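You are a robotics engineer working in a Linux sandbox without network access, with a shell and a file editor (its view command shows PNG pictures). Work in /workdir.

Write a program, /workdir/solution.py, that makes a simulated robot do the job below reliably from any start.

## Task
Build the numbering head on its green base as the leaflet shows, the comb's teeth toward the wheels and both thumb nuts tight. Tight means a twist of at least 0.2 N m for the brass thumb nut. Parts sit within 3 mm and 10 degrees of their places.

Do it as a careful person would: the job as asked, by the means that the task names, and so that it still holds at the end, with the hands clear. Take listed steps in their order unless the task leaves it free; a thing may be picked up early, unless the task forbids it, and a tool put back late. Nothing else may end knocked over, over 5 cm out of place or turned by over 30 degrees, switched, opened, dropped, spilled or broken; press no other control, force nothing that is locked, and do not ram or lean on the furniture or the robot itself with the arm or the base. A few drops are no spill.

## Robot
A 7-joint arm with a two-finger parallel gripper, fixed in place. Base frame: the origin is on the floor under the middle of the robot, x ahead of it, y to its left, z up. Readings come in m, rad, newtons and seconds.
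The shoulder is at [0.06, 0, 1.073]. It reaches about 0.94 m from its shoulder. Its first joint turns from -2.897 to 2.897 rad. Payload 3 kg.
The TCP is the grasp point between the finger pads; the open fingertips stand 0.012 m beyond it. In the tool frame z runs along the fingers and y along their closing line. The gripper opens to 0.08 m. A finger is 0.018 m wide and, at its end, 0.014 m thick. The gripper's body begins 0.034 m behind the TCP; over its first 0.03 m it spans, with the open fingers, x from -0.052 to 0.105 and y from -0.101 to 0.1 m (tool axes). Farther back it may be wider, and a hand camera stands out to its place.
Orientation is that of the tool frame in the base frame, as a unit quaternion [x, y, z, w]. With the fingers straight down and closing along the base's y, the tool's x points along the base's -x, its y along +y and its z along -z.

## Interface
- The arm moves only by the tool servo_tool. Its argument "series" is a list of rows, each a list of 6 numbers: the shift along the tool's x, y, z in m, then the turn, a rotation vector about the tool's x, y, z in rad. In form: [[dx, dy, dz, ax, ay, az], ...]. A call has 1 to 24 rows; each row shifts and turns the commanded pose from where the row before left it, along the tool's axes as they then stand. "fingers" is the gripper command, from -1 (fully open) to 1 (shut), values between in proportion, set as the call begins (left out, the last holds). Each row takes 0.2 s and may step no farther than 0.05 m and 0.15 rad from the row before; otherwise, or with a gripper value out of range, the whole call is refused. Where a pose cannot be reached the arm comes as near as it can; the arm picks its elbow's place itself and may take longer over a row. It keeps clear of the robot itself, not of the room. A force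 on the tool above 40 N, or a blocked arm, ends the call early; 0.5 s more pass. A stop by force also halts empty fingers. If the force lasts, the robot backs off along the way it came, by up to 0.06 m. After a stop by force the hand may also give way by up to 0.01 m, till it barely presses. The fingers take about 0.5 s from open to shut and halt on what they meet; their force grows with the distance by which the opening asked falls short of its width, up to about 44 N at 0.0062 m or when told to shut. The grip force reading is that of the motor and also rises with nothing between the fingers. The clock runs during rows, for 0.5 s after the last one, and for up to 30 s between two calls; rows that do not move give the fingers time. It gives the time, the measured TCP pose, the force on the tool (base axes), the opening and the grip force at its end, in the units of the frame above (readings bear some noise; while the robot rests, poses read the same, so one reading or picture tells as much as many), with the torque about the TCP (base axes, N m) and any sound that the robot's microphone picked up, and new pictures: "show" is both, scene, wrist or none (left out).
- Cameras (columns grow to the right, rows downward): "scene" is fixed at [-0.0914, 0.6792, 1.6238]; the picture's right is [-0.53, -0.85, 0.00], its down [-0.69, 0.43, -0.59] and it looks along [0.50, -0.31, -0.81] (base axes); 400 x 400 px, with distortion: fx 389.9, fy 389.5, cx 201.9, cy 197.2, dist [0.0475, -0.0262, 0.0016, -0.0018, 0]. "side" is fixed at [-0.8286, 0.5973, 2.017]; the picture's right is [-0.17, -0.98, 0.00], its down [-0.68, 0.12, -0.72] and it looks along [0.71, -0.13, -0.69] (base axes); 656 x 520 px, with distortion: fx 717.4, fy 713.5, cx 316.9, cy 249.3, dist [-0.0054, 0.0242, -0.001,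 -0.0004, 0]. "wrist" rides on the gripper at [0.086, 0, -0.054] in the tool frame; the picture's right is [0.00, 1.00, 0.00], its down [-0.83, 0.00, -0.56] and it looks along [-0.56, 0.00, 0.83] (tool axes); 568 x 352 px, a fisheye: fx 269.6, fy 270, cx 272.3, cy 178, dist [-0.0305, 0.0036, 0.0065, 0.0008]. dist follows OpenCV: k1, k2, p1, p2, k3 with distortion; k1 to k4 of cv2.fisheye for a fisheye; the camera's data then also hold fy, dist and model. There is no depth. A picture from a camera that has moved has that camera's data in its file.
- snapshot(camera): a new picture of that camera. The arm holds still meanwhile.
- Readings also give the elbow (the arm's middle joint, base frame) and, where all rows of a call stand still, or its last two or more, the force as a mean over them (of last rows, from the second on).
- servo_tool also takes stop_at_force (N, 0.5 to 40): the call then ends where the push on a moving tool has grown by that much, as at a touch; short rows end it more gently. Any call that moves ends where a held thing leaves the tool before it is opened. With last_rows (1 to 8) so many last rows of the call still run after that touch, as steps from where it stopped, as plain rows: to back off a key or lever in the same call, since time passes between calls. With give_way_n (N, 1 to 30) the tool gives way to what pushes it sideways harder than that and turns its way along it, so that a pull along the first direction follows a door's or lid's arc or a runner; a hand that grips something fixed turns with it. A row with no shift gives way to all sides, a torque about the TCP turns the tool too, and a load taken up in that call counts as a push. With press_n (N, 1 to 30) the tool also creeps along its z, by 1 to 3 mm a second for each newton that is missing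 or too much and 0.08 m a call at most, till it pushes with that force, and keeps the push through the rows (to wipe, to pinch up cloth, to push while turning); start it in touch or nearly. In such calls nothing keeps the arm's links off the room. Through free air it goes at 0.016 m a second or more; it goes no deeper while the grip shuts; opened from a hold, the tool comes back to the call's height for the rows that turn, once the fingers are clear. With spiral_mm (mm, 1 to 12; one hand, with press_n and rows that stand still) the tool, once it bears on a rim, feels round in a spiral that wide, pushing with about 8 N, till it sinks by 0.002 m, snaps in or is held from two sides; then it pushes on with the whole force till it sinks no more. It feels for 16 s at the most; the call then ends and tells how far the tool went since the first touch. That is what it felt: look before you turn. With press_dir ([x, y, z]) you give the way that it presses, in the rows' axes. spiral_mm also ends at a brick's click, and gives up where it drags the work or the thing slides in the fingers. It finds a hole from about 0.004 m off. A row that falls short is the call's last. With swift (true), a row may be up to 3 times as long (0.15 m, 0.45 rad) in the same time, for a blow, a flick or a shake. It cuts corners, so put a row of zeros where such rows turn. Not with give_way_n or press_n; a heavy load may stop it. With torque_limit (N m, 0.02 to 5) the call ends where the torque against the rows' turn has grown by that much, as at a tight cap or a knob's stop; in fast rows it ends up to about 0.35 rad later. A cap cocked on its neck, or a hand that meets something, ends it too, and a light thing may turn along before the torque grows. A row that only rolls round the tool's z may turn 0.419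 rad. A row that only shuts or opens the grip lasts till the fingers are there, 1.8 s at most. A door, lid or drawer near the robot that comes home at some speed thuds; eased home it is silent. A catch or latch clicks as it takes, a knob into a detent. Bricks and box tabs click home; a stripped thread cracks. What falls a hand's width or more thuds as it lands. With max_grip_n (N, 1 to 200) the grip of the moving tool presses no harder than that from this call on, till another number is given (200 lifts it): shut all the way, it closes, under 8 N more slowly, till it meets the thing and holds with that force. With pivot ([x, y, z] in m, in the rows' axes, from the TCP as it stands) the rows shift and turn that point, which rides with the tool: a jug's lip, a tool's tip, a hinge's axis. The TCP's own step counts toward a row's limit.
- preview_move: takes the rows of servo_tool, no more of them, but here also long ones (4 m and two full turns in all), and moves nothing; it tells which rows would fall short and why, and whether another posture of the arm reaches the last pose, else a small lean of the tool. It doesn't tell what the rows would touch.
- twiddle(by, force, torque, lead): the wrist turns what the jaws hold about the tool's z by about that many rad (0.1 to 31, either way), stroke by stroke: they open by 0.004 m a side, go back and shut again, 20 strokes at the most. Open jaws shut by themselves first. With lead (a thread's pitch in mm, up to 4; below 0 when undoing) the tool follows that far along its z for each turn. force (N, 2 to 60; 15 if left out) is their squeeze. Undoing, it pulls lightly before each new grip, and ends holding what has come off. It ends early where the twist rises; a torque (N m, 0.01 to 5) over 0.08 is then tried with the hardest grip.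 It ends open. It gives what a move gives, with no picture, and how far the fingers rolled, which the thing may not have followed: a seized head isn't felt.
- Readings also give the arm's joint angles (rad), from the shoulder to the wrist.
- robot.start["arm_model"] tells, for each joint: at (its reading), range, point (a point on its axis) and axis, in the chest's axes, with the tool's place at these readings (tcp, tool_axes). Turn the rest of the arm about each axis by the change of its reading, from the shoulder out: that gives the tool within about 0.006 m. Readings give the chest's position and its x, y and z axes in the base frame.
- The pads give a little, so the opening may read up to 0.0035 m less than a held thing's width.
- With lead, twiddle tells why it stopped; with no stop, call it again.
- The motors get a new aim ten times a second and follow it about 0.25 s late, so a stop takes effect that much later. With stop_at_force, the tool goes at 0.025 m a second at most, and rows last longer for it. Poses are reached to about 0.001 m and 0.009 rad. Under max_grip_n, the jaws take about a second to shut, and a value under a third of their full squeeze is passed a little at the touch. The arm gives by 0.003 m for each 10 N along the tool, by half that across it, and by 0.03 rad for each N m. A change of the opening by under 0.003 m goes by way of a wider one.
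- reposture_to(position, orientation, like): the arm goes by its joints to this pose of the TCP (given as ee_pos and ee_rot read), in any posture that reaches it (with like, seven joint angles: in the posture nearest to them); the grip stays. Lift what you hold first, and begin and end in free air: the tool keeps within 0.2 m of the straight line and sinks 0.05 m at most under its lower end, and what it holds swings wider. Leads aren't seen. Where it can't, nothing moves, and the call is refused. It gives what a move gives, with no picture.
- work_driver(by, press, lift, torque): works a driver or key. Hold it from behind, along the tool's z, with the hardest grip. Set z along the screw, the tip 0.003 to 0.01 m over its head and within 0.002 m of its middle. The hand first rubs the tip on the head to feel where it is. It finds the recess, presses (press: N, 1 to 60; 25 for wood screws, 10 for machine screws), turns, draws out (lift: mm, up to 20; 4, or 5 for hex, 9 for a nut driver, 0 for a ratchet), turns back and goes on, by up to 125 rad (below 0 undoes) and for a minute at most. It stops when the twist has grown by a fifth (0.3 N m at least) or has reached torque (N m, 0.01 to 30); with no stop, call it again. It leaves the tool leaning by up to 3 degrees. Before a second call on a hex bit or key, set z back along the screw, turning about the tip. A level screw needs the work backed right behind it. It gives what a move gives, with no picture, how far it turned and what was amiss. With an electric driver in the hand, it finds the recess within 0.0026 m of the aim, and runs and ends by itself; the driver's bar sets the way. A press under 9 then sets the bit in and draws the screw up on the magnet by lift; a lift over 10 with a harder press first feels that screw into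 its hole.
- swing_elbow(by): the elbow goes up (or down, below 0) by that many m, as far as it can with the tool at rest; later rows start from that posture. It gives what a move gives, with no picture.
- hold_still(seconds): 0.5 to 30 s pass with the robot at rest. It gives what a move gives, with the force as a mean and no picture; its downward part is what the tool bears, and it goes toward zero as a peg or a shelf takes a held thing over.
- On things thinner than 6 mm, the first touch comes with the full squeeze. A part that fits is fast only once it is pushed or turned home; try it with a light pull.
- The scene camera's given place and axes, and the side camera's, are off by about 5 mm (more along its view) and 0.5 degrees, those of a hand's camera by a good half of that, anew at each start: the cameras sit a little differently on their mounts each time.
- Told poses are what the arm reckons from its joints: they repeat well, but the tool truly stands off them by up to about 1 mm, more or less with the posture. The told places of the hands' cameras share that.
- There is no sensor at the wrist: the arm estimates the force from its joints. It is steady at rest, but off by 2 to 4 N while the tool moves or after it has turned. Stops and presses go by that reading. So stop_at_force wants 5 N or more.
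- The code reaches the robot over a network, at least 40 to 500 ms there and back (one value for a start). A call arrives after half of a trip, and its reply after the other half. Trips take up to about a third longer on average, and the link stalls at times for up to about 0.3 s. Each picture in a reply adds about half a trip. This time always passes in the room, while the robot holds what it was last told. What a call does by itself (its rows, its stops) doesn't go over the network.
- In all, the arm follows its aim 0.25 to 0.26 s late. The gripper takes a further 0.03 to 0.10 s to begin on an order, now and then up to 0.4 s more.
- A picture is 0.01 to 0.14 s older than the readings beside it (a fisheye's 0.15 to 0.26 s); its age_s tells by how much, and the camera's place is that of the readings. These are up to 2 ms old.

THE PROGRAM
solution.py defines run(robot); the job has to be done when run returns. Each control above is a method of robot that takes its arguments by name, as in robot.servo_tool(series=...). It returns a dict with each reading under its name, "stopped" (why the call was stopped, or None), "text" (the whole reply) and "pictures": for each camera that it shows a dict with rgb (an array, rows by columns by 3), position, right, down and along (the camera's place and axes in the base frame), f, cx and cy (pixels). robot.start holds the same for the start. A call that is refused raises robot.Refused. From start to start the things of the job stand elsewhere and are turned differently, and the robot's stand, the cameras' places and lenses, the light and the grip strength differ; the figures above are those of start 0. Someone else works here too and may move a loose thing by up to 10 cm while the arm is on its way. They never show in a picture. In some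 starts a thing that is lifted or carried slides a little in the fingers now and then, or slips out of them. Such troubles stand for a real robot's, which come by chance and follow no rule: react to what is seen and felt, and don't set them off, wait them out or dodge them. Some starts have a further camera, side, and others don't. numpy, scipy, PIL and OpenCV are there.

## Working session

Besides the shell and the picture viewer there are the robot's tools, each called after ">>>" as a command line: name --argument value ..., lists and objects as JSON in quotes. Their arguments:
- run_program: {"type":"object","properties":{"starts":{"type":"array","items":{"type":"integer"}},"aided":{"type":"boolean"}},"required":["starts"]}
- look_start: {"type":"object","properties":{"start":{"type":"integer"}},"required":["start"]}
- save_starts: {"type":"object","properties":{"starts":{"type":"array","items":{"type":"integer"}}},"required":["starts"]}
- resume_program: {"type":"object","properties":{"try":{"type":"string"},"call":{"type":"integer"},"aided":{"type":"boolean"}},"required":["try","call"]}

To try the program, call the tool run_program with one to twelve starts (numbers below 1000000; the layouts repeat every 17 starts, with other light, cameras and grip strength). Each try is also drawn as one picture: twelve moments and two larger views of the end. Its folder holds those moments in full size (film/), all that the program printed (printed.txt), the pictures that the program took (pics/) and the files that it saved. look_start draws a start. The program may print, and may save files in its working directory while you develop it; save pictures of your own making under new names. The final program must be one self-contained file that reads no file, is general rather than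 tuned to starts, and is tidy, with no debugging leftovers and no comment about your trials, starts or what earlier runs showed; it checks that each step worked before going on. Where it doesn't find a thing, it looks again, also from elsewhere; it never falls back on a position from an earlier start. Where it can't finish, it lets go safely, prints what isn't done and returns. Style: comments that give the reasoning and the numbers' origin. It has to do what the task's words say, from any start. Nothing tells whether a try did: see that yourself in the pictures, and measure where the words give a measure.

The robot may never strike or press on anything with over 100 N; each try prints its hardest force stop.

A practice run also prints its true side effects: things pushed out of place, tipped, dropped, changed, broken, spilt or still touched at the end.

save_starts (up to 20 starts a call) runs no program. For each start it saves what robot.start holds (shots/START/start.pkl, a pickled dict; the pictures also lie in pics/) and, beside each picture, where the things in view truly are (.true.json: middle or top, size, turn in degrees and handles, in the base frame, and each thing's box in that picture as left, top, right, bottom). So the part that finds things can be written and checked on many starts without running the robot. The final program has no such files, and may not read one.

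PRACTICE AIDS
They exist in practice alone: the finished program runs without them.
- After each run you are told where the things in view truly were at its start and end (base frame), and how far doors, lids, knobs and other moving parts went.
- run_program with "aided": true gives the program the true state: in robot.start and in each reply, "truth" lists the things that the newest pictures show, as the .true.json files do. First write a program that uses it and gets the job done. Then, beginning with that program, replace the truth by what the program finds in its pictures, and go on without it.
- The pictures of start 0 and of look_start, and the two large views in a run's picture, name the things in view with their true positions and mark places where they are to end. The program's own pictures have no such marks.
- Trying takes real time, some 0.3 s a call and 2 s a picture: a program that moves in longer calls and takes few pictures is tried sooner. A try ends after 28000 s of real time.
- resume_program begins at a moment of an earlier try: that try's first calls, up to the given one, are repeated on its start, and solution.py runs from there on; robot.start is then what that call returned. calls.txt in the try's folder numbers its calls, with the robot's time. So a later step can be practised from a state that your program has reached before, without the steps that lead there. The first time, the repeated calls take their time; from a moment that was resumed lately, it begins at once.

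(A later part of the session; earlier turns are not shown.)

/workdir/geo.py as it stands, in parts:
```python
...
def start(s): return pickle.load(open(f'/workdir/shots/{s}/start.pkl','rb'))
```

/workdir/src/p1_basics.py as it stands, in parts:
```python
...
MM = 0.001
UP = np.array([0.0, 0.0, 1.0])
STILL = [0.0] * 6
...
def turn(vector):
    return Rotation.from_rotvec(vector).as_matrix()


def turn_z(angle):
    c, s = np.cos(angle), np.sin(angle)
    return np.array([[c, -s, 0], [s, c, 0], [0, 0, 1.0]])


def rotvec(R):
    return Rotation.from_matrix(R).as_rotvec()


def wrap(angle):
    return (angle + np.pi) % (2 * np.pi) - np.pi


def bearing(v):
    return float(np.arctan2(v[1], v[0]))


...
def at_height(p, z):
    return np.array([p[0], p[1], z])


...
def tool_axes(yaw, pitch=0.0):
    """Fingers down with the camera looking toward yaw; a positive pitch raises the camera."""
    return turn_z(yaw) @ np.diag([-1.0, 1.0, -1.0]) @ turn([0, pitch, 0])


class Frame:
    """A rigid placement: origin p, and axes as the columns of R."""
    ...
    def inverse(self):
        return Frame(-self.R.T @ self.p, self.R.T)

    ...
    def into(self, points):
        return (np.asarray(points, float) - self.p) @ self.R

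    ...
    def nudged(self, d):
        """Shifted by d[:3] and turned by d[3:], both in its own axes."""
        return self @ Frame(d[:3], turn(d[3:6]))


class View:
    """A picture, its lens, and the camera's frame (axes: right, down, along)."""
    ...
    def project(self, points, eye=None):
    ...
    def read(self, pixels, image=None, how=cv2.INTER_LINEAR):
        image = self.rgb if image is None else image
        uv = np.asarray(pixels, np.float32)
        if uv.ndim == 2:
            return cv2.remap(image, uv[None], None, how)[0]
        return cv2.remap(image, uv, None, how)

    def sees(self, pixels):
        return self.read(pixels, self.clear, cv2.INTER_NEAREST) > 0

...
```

View /workdir/view/a.png

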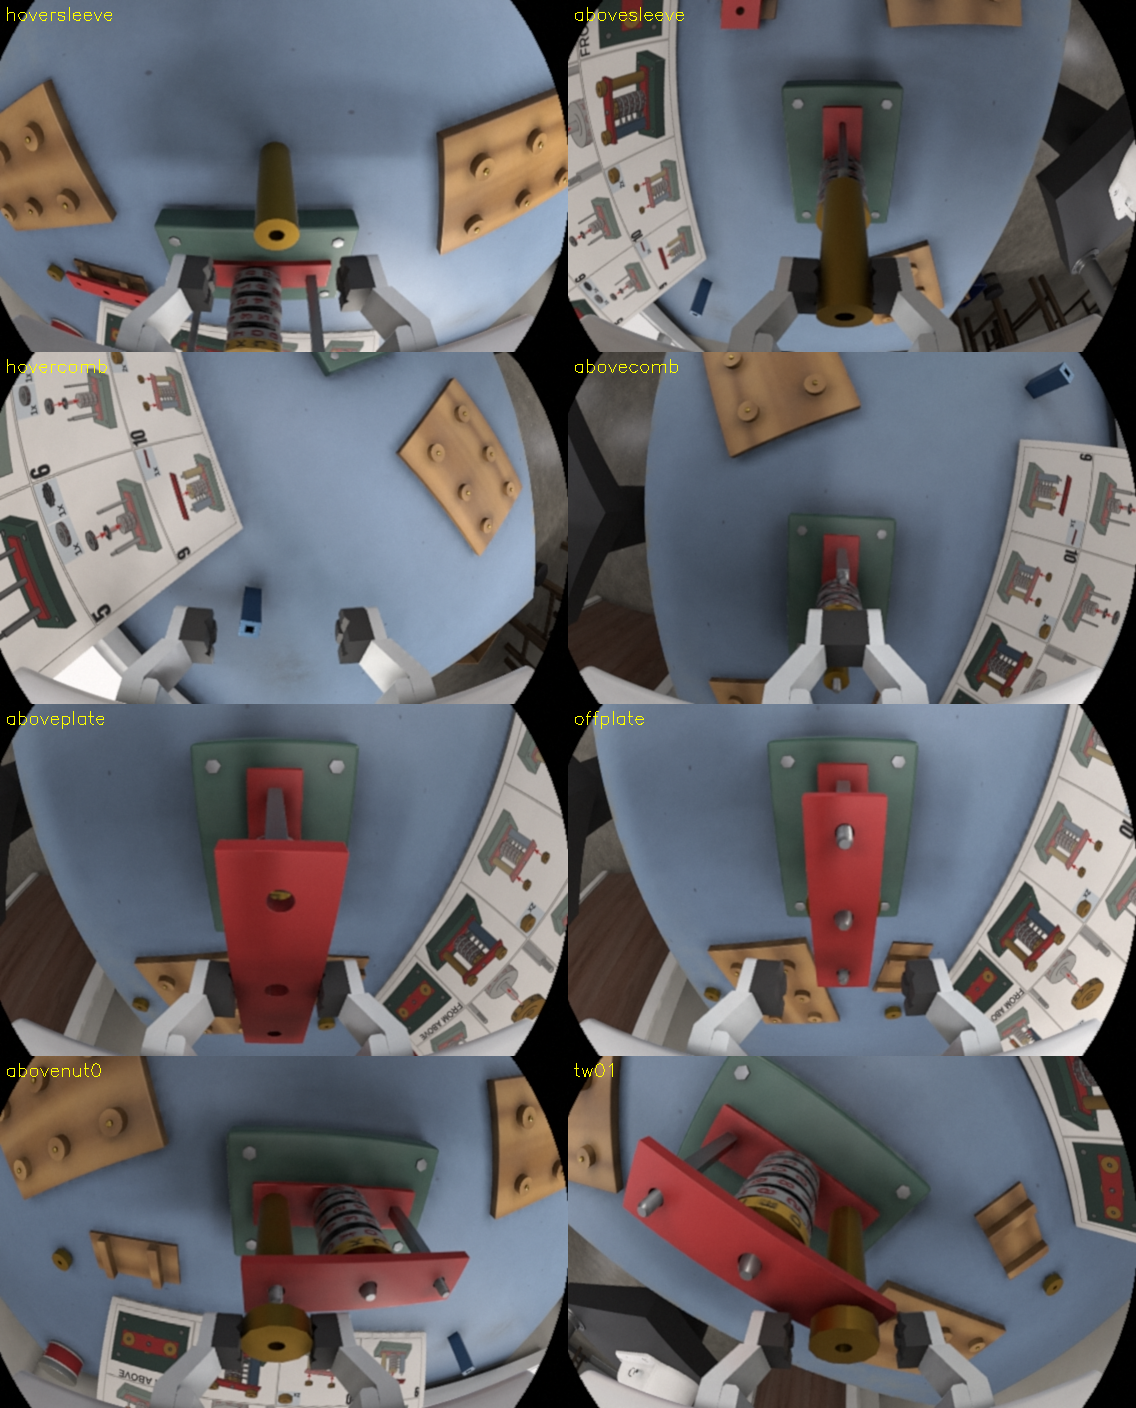

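```bash
cd /workdir; ls -l --time-style=full-iso runs/007_start0 runs/008_start0 | cut -c24-; tail -32 runs/008_start0/calls.txt | cut -c1-160; python3 - <<'E'
import pickle,numpy as np
st=pickle.load(open('/workdir/shots/0/start.pkl','rb'))
print(st.keys()); print(st['arm_model'])
E
```

```text
t     3348 1970-01-01 00:00:00.000000000 +0000 calls.txt
t     4096 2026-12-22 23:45:15.979739518 +0000 film
t  1242923 1970-01-01 00:00:00.000000000 +0000 film.png
t     4096 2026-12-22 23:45:04.087175910 +0000 pics
t    23240 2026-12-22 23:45:04.107739017 +0000 printed.txt
t 15155216 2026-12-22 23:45:04.103739017 +0000 shots.pkl
t     8395 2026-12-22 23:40:52.807113450 +0000 solution.py



t     5266 1970-01-01 00:00:00.000000000 +0000 calls.txt
t     4096 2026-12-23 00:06:19.823792825 +0000 film
t  1191046 1970-01-01 00:00:00.000000000 +0000 film.png
t     4096 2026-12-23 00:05:54.746316960 +0000 pics
t    14578 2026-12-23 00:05:55.559791802 +0000 printed.txt
t 12731159 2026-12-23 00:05:54.763791768 +0000 shots.pkl
t     9242 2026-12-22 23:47:12.324538532 +0000 solution.py
211 276.3 s servo_tool
212 279.0 s servo_tool
213 279.1 s snapshot
214 280.5 s servo_tool
215 280.6 s snapshot
216 344.6 s twiddle
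217 344.7 s snapshot
218 408.1 s twiddle
219 408.2 s snapshot
220 485.5 s twiddle
221 485.5 s snapshot
222 486.4 s servo_tool
223 487.3 s servo_tool
224 489.3 s servo_tool
225 491.1 s servo_tool
226 491.1 s snapshot
227 492.3 s servo_tool
228 493.8 s servo_tool
229 494.8 s servo_tool
230 496.1 s servo_tool
231 498.3 s servo_tool
232 500.3 s servo_tool
233 500.3 s snapshot
234 501.8 s servo_tool
235 501.9 s snapshot
236 566.8 s twiddle
237 566.9 s snapshot
238 629.9 s twiddle
239 630.0 s snapshot
240 696.2 s twiddle
241 696.3 s snapshot
242 697.1 s servo_tool
dict_keys(['stopped', 'text', 't', 'ee_pos', 'ee_rot', 'wrist_force', 'torque', 'opening', 'grip_force', 'joint angles', 'elbow', 'chest position', 'chest axes', 'pictures', 'arm_model'])
{'at': [-0.03491, -0.71262, -0.06912, 2.62742, -0.04922, 1.2254, -0.07051], 'range': [[-2.86234, 2.86234], [-1.72788, 1.72788], [-2.86234, 2.86234], [0.10472, 3.03687], [-2.86234, 2.86234], [-0.57596, 3.12414], [-3.64774, 2.07694]], 'point': [[0.06, 0.0, 0.0], [0.06, 0.0, 0.0], [-0.1465, 0.0072, 0.2391], [-0.0845, -0.0007, 0.2929], [0.3035, -0.0322, 0.2407], [0.3035, -0.0322, 0.2407], [0.3914, -0.0385, 0.1337]], 'axis': [[0.0, 0.0, 1.0], [0.0349, 0.9994, 0.0], [-0.6535, 0.0228, 0.7566], [0.087, 0.9952, 0.0451], [0.9388, -0.0667, -0.338], [0.0705, 0.9975, -0.0012], [0.0006, -0.0012, -1.0]], 'slides': [False, False, False, False, False, False, False], 'tcp': [0.3914, -0.0387, 0.0337], 'tool_axes': [[-1.0, 0.0001, -0.0006], [0.0001, 1.0, -0.0012], [0.0006, -0.0012, -1.0]]}
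```

```bash
cd /workdir; df -h . | tail -1; tail -3 runs/006_start0/printed.txt | cut -c1-1500; for m in tcp mix avg; do echo $m; python3 m2.py $m; done
```

```text
/dev/vda        252G  1.8G   80G   3% /
0.5 0.02 0.0
1 0.0 34.3
{'stopped': None, 'text': 'would fall short: row 1 (row 1: the arm is stretched; short by 0.334 m and 0.0 rad; no clear posture reaches the last pose from here)', 'would fall short': 'row 1 (row 1: the arm is stretched; short by 0.334 m and 0.0 rad; no clear posture reaches the last pose from here)', 'truth': [{'name': 'black ratchet', 'centre': [0.469, 0.184, 0.763], 'size': [0.031, 0.027, 0.004], 'yaw': -34.0, 'tilt': 0, 'foot_top_z': [0.761, 0.765]}, {'name': 'steel number wheel', 'centre': [0.115, 0.501, 0.765], 'size': [0.038, 0.036, 0.008], 'yaw': -22.0, 'tilt': 0, 'foot_top_z': [0.761, 0.769]}, {'name': 'black ratchet', 'centre': [0.522, 0.148, 0.763], 'size': [0.031, 0.027, 0.004], 'yaw': -21.0, 'tilt': 0, 'foot_top_z': [0.761, 0.765]}, {'name': 'steel number wheel', 'centre': [0.18, 0.475, 0.765], 'size': [0.038, 0.036, 0.008], 'yaw': 50.0, 'tilt': 0, 'foot_top_z': [0.761, 0.769]}, {'name': 'black ratchet', 'centre': [0.575, 0.111, 0.763], 'size': [0.031, 0.027, 0.004], 'yaw': -8.0, 'tilt': 0, 'foot_top_z': [0.761, 0.765]}, {'name': 'steel number wheel', 'centre': [0.245, 0.449, 0.765], 'size': [0.038, 0.036, 0.008], 'yaw': 122.0, 'tilt': 0, 'foot_top_z': [0.761, 0.769]}, {'name': 'black ratchet', 'centre': [0.505, 0.236, 0.763], 'size': [0.031, 0.027, 0.004], 'yaw': 5.0, 'tilt': 0, 'foot_top_z': [0.761, 0.765]}, {'name': 'steel number wheel', 'centre': [0.141, 0.566, 0.765], 'size': [0.038, 0.036, 0.008], 'yaw': -166.0, 'tilt': 0, 'foot_top_z': [0.761, 0.769]}, {'na
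tcp
6 [ 437.67  394.17  769.97 2353.52] tcp in cam [ 1.4  41.82 92.77] 0.188 [ 0.94 -1.43  0.75  1.14 -7.21 -1.09]
   E rms [0.25 0.16 0.12]
mix
6 [ 437.73  393.95  770.01 2353.05] tcp in cam [ 1.49 41.9  92.88] 0.185 [ 1.13 -1.54  0.81  0.35 -8.32 -0.76]
   E rms [0.19 0.18 0.12]
avg
6 [ 437.25  394.31  769.59 2353.36] tcp in cam [ 1.48 42.14 92.53] 0.185 [ 1.13 -1.57  1.23  0.29 -8.45 -1.11]
   E rms [0.18 0.17 0.11]
```

```bash
cd /workdir; python3 - <<'E'
import pickle,numpy as np
for s in range(17):
    st=pickle.load(open(f'/workdir/shots/{s}/start.pkl','rb'))
    c=st['pictures']['scene']; p=np.array(c['position']); a=np.array(c['along']); h=p+a*(0.74-p[2])/a[2]
    print(s,st['ee_pos'],st['ee_rot'],st['joint angles'],st['chest position'],h.round(2))
E
cat > src/p2_arm.py <<'E'


class Arm:
    """Moves the tool to poses in the base frame, takes pictures and keeps the newest readings."""

    def __init__(self, robot):
        self.robot = robot
        self.take_over(robot.start)
        model = robot.start["arm_model"]
        self.shoulder = np.array(robot.start["chest position"]) + model["point"][1]
        self.mount = self.pose.inverse() @ View(robot.start["pictures"]["wrist"]).eye

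    @property
    def pose(self):
        return Frame(self.now["ee_pos"], Rotation.from_quat(self.now["ee_rot"]).as_matrix())

    def take_over(self, reply):
        """Goes on from the readings after a call whose commanded pose isn't known."""
        self.now = reply
        self.aim, self.settled = self.pose, 1

    def rows(self, goals, step):
        """Rows along straight lines from the commanded pose through the goals."""
        rows, at = [], self.aim
        for goal in goals:
            shift, spin = goal.p - at.p, rotvec(at.R.T @ goal.R)
            n = int(np.ceil(max(np.linalg.norm(shift) / step, np.linalg.norm(spin) / 0.145, 1)))
            rows += [np.r_[(at.R @ turn(spin * i / n)).T @ shift / n, spin / n].tolist() for i in range(n)]
            at = goal
        return rows

    def go(self, *goals, step=0.048, still=0, **options):
        """Moves through the goals, and tells whether the tool arrived."""
        rows = self.rows(goals, step) + [STILL] * still
        for i in range(0, len(rows), 24):
            self.now = self.robot.servo_tool(series=rows[i:i + 24], **options)
            if self.now["stopped"]:
                break
        miss = goals[-1].inverse() @ self.pose
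        error = np.r_[miss.p, rotvec(miss.R)]
        if self.now["stopped"] or np.linalg.norm(error[:3]) > 6 * MM or np.linalg.norm(error[3:]) > 0.04:
            self.take_over(self.now)
            return False
        self.settled = min(self.settled + 1, 4)
        self.aim = goals[-1].nudged(error / self.settled)
        return True

    def look(self):
        view = View(self.robot.snapshot(camera="wrist")["pictures"]["wrist"])
        view.tool, view.opening = self.pose, self.now["opening"]
        view.eye = view.tool @ self.mount
        return view

    def aimed_at(self, point, distance, R):
        """The tool's pose that has this point in the middle of the picture."""
        return Frame(point - R @ self.mount.out([0, 0, distance]), R)
E
cat > dev/rec.py <<'E'


import pickle as _pickle, time as _time
class _Rec:
    def __init__(s, robot):
        s._r = robot; s.start = robot.start; s.Refused = robot.Refused; s.log = [('start', {}, robot.start)]; s.notes=[]
        s.truth = robot.start.get('truth')
    def __getattr__(s, name):
        f = getattr(s._r, name)
        def call(**k):
            r = f(**k); s.log.append((name, k, r))
            if r.get('truth'): s.truth = r['truth']
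            return r
        return call
    def note(s, *a): s.notes.append((len(s.log)-1,)+a)
_run = run
def run(robot):
    global REC
    REC = _Rec(robot)
    try: _run(REC)
    finally:
        _pickle.dump((REC.log, REC.notes), open('log.pkl', 'wb'))
E
cat > dev/t3.py <<'E'

def topview(v,centre,half,res,z):
    n=int(round(half/res)); g=np.arange(-n,n+1)*res
    X,Y=np.meshgrid(centre[0]+g,centre[1]+g); P=np.stack([X,Y,np.full_like(X,z)],-1)
    uv=v.project(P)
    return v.read(uv),v.sees(uv)&(v.eye.into(P)[...,2]>0),X,Y
def find_base(views):
    res=0.004; tot=0
    for v in views:
        im,ok,X,Y=topview(v,(0.45,0.3),0.45,res,0.766)
        L=np.log(im+12)
        red=np.clip((L[...,0]-L[...,1]-0.2)/0.3,0,1)*np.clip((L[...,2]-L[...,1]+0.45)/0.2,0,1)*ok
        green=np.clip(2*L[...,1]-L[...,0]-L[...,2],-0.1,0.5)*ok*(L[...,0]-L[...,1]<0.1)
        g=np.arange(-30,31)*res; U,V=np.meshgrid(g,g); best=[]
        for yaw in np.radians(np.arange(0,180,7.5)):
            u=abs(U*np.cos(yaw)+V*np.sin(yaw)); w=abs(-U*np.sin(yaw)+V*np.cos(yaw))
            bar=(u<0.056)&(w<0.014); rim=(u<0.068)&(w<0.044)&(w>0.02); out=(u<0.095)&(w<0.075)&((u>0.08)|(w>0.06))
            f=lambda a,k: cv2.filter2D(a.astype(np.float32),-1,(k/k.sum()).astype(np.float32))
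            best.append(np.maximum(f(red,bar)-f(red,rim),0)*np.maximum(f(green,rim)-f(green,out),0))
        tot=tot+np.array(best)
    k,i,j=np.unravel_index(tot.argmax(),tot.shape)
    print('base',X[i,j],Y[i,j],k*7.5,tot.max())
    return Frame((X[i,j],Y[i,j],0.77),turn_z(np.radians(k*7.5)))
def run(robot):
    a=Arm(robot)
    views=[View(p) for n,p in robot.start['pictures'].items() if n!='wrist']
    B=find_base(views); az=bearing(B.p-a.shoulder)
    def shot(tag,pt,d,yaw,pitch):
        ok=a.go(a.aimed_at(pt,d,tool_axes(yaw,pitch)),still=2)
        v=a.look(); robot.note(tag,B.p,bearing(B.R[:,0]))
        if not ok: print(tag,'short',a.now['stopped'])
        return v
    views.append(shot('high',B.p,0.48,az,0.3))
    B=find_base(views)
    out=bearing(B.R[:,1]); out=out if np.cos(out-az)>0 else out+np.pi; out=az+wrap(out-az)
    S=Frame(at_height(B.p,0.74),turn_z(out))
    for y in (-0.22,0.03,0.28):
        shot('survey',S.out([0.0,y,0]),0.36,out,0.35)
    for y,dy in ((0.2,-0.6),(-0.14,0.6)):
        shot('survey2',S.out([0.0,y,0]),0.38,out+dy,0.1)
    for dy,pi,d in ((0,0.45,0.24),(-1.4,0,0.19),(0,0,0.19),(1.4,0,0.19),(2.4,0.1,0.2)):
        shot('cal',B.p+UP*0.03,d,out+dy,pi)
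E
cat src/p1_basics.py src/p2_arm.py dev/t3.py dev/rec.py > solution.py
```

```text
0 [0.3914, -0.0386, 1.1067] [0.0, 1.0, -0.001, 0.0] [-0.035, -0.712, -0.07, 2.627, -0.049, 1.225, -0.07] [-0.0, -0.0, 1.073] [0.46 0.34 0.74]
1 [-0.0724, 0.4798, 1.1391] [0.001, 1.0, 0.001, 0.0] [0.901, -0.304, 0.85, 2.105, 0.239, 1.25, 1.651] [0.0002, 0.0001, 1.0729] [0.25 0.59 0.74]
2 [0.355, 0.27, 1.1315] [0.001, 1.0, 0.001, 0.0] [0.723, -0.496, 0.016, 2.41, 0.009, 1.225, 0.735] [-0.0001, 0.0, 1.073] [0.45 0.36 0.74]
3 [0.3687, 0.3156, 1.1268] [0.0, 1.0, 0.0, 0.0] [0.787, -0.361, 0.009, 2.307, 0.003, 1.196, 0.794] [0.0001, -0.0, 1.073] [0.39 0.47 0.74]
4 [0.4121, 0.1256, 1.0432] [0.0, 1.0, 0.0, 0.0] [0.326, -0.508, 0.016, 2.651, 0.01, 0.997, 0.333] [-0.0, 0.0001, 1.073] [0.44 0.41 0.74]
5 [0.4248, 0.2334, 1.0336] [0.0, 1.0, 0.0, 0.0] [0.545, -0.298, 0.024, 2.496, 0.007, 0.944, 0.564] [-0.0, -0.0, 1.0729] [0.33 0.42 0.74]
6 [0.0724, 0.3674, 1.1075] [0.0, 1.0, 0.0, 0.0] [1.269, -0.607, 0.234, 2.541, 0.143, 1.197, 1.408] [0.0001, 0.0, 1.0732] [0.61 0.42 0.74]
7 [0.3981, 0.3924, 1.1384] [0.0, 1.0, 0.0, 0.0] [0.834, -0.131, 0.024, 2.046, 0.003, 1.227, 0.857] [-0.0001, -0.0, 1.073] [0.47 0.14 0.74]
8 [0.396, 0.3955, 1.0386] [0.0, 1.0, 0.0, 0.0] [0.857, -0.049, 0.01, 2.215, 0.0, 0.976, 0.867] [-0.0001, 0.0002, 1.073] [0.43 0.38 0.74]
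9 [0.2856, 0.3926, 1.1268] [-0.001, 1.0, -0.001, 0.001] [1.201, -0.328, -0.136, 2.272, -0.051, 1.194, 1.089] [0.0, 0.0, 1.0731] [0.25 0.41 0.74]
10 [0.0823, 0.4545, 1.0692] [0.001, 1.0, 0.001, -0.001] [1.161, -0.291, 0.342, 2.375, 0.113, 1.044, 1.435] [-0.0001, -0.0002, 1.073] [0.29 0.39 0.74]
11 [0.1559, 0.5374, 1.0798] [0.0, 1.0, 0.0, 0.0] [1.391, -0.012, 0.003, 2.059, 0.0, 1.093, 1.395] [0.0, 0.0001, 1.0731] [0.38 0.42 0.74]
12 [0.079, 0.4869, 1.0385] [0.0, 1.0, 0.0, 0.0] [1.164, -0.152, 0.36, 2.321, 0.065, 0.963, 1.482] [-0.0002, 0.0001, 1.0729] [0.35 0.34 0.74]
13 [0.4377, 0.3404, 1.1351] [0.0, 1.0, 0.0, 0.0] [0.735, -0.157, 0.0, 2.082, 0.0, 1.216, 0.733] [-0.0001, 0.0001, 1.0731] [0.4  0.42 0.74]
14 [0.1741, 0.4046, 1.0628] [0.0, 1.0, -0.001, 0.0] [1.272, -0.375, 0.023, 2.487, 0.009, 1.03, 1.288] [0.0002, 0.0002, 1.0729] [0.3  0.49 0.74]
15 [0.1587, 0.5314, 1.0908] [0.0, 1.0, 0.0, 0.0] [1.382, -0.035, 0.005, 2.059, 0.0, 1.119, 1.388] [-0.0, -0.0002, 1.0732] [0.35 0.44 0.74]
16 [0.3296, 0.356, 1.0827] [0.0, 1.0, 0.0, -0.002] [0.972, -0.312, -0.047, 2.375, -0.014, 1.079, 0.934] [0.0002, -0.0, 1.0731] [0.49 0.33 0.74]
```

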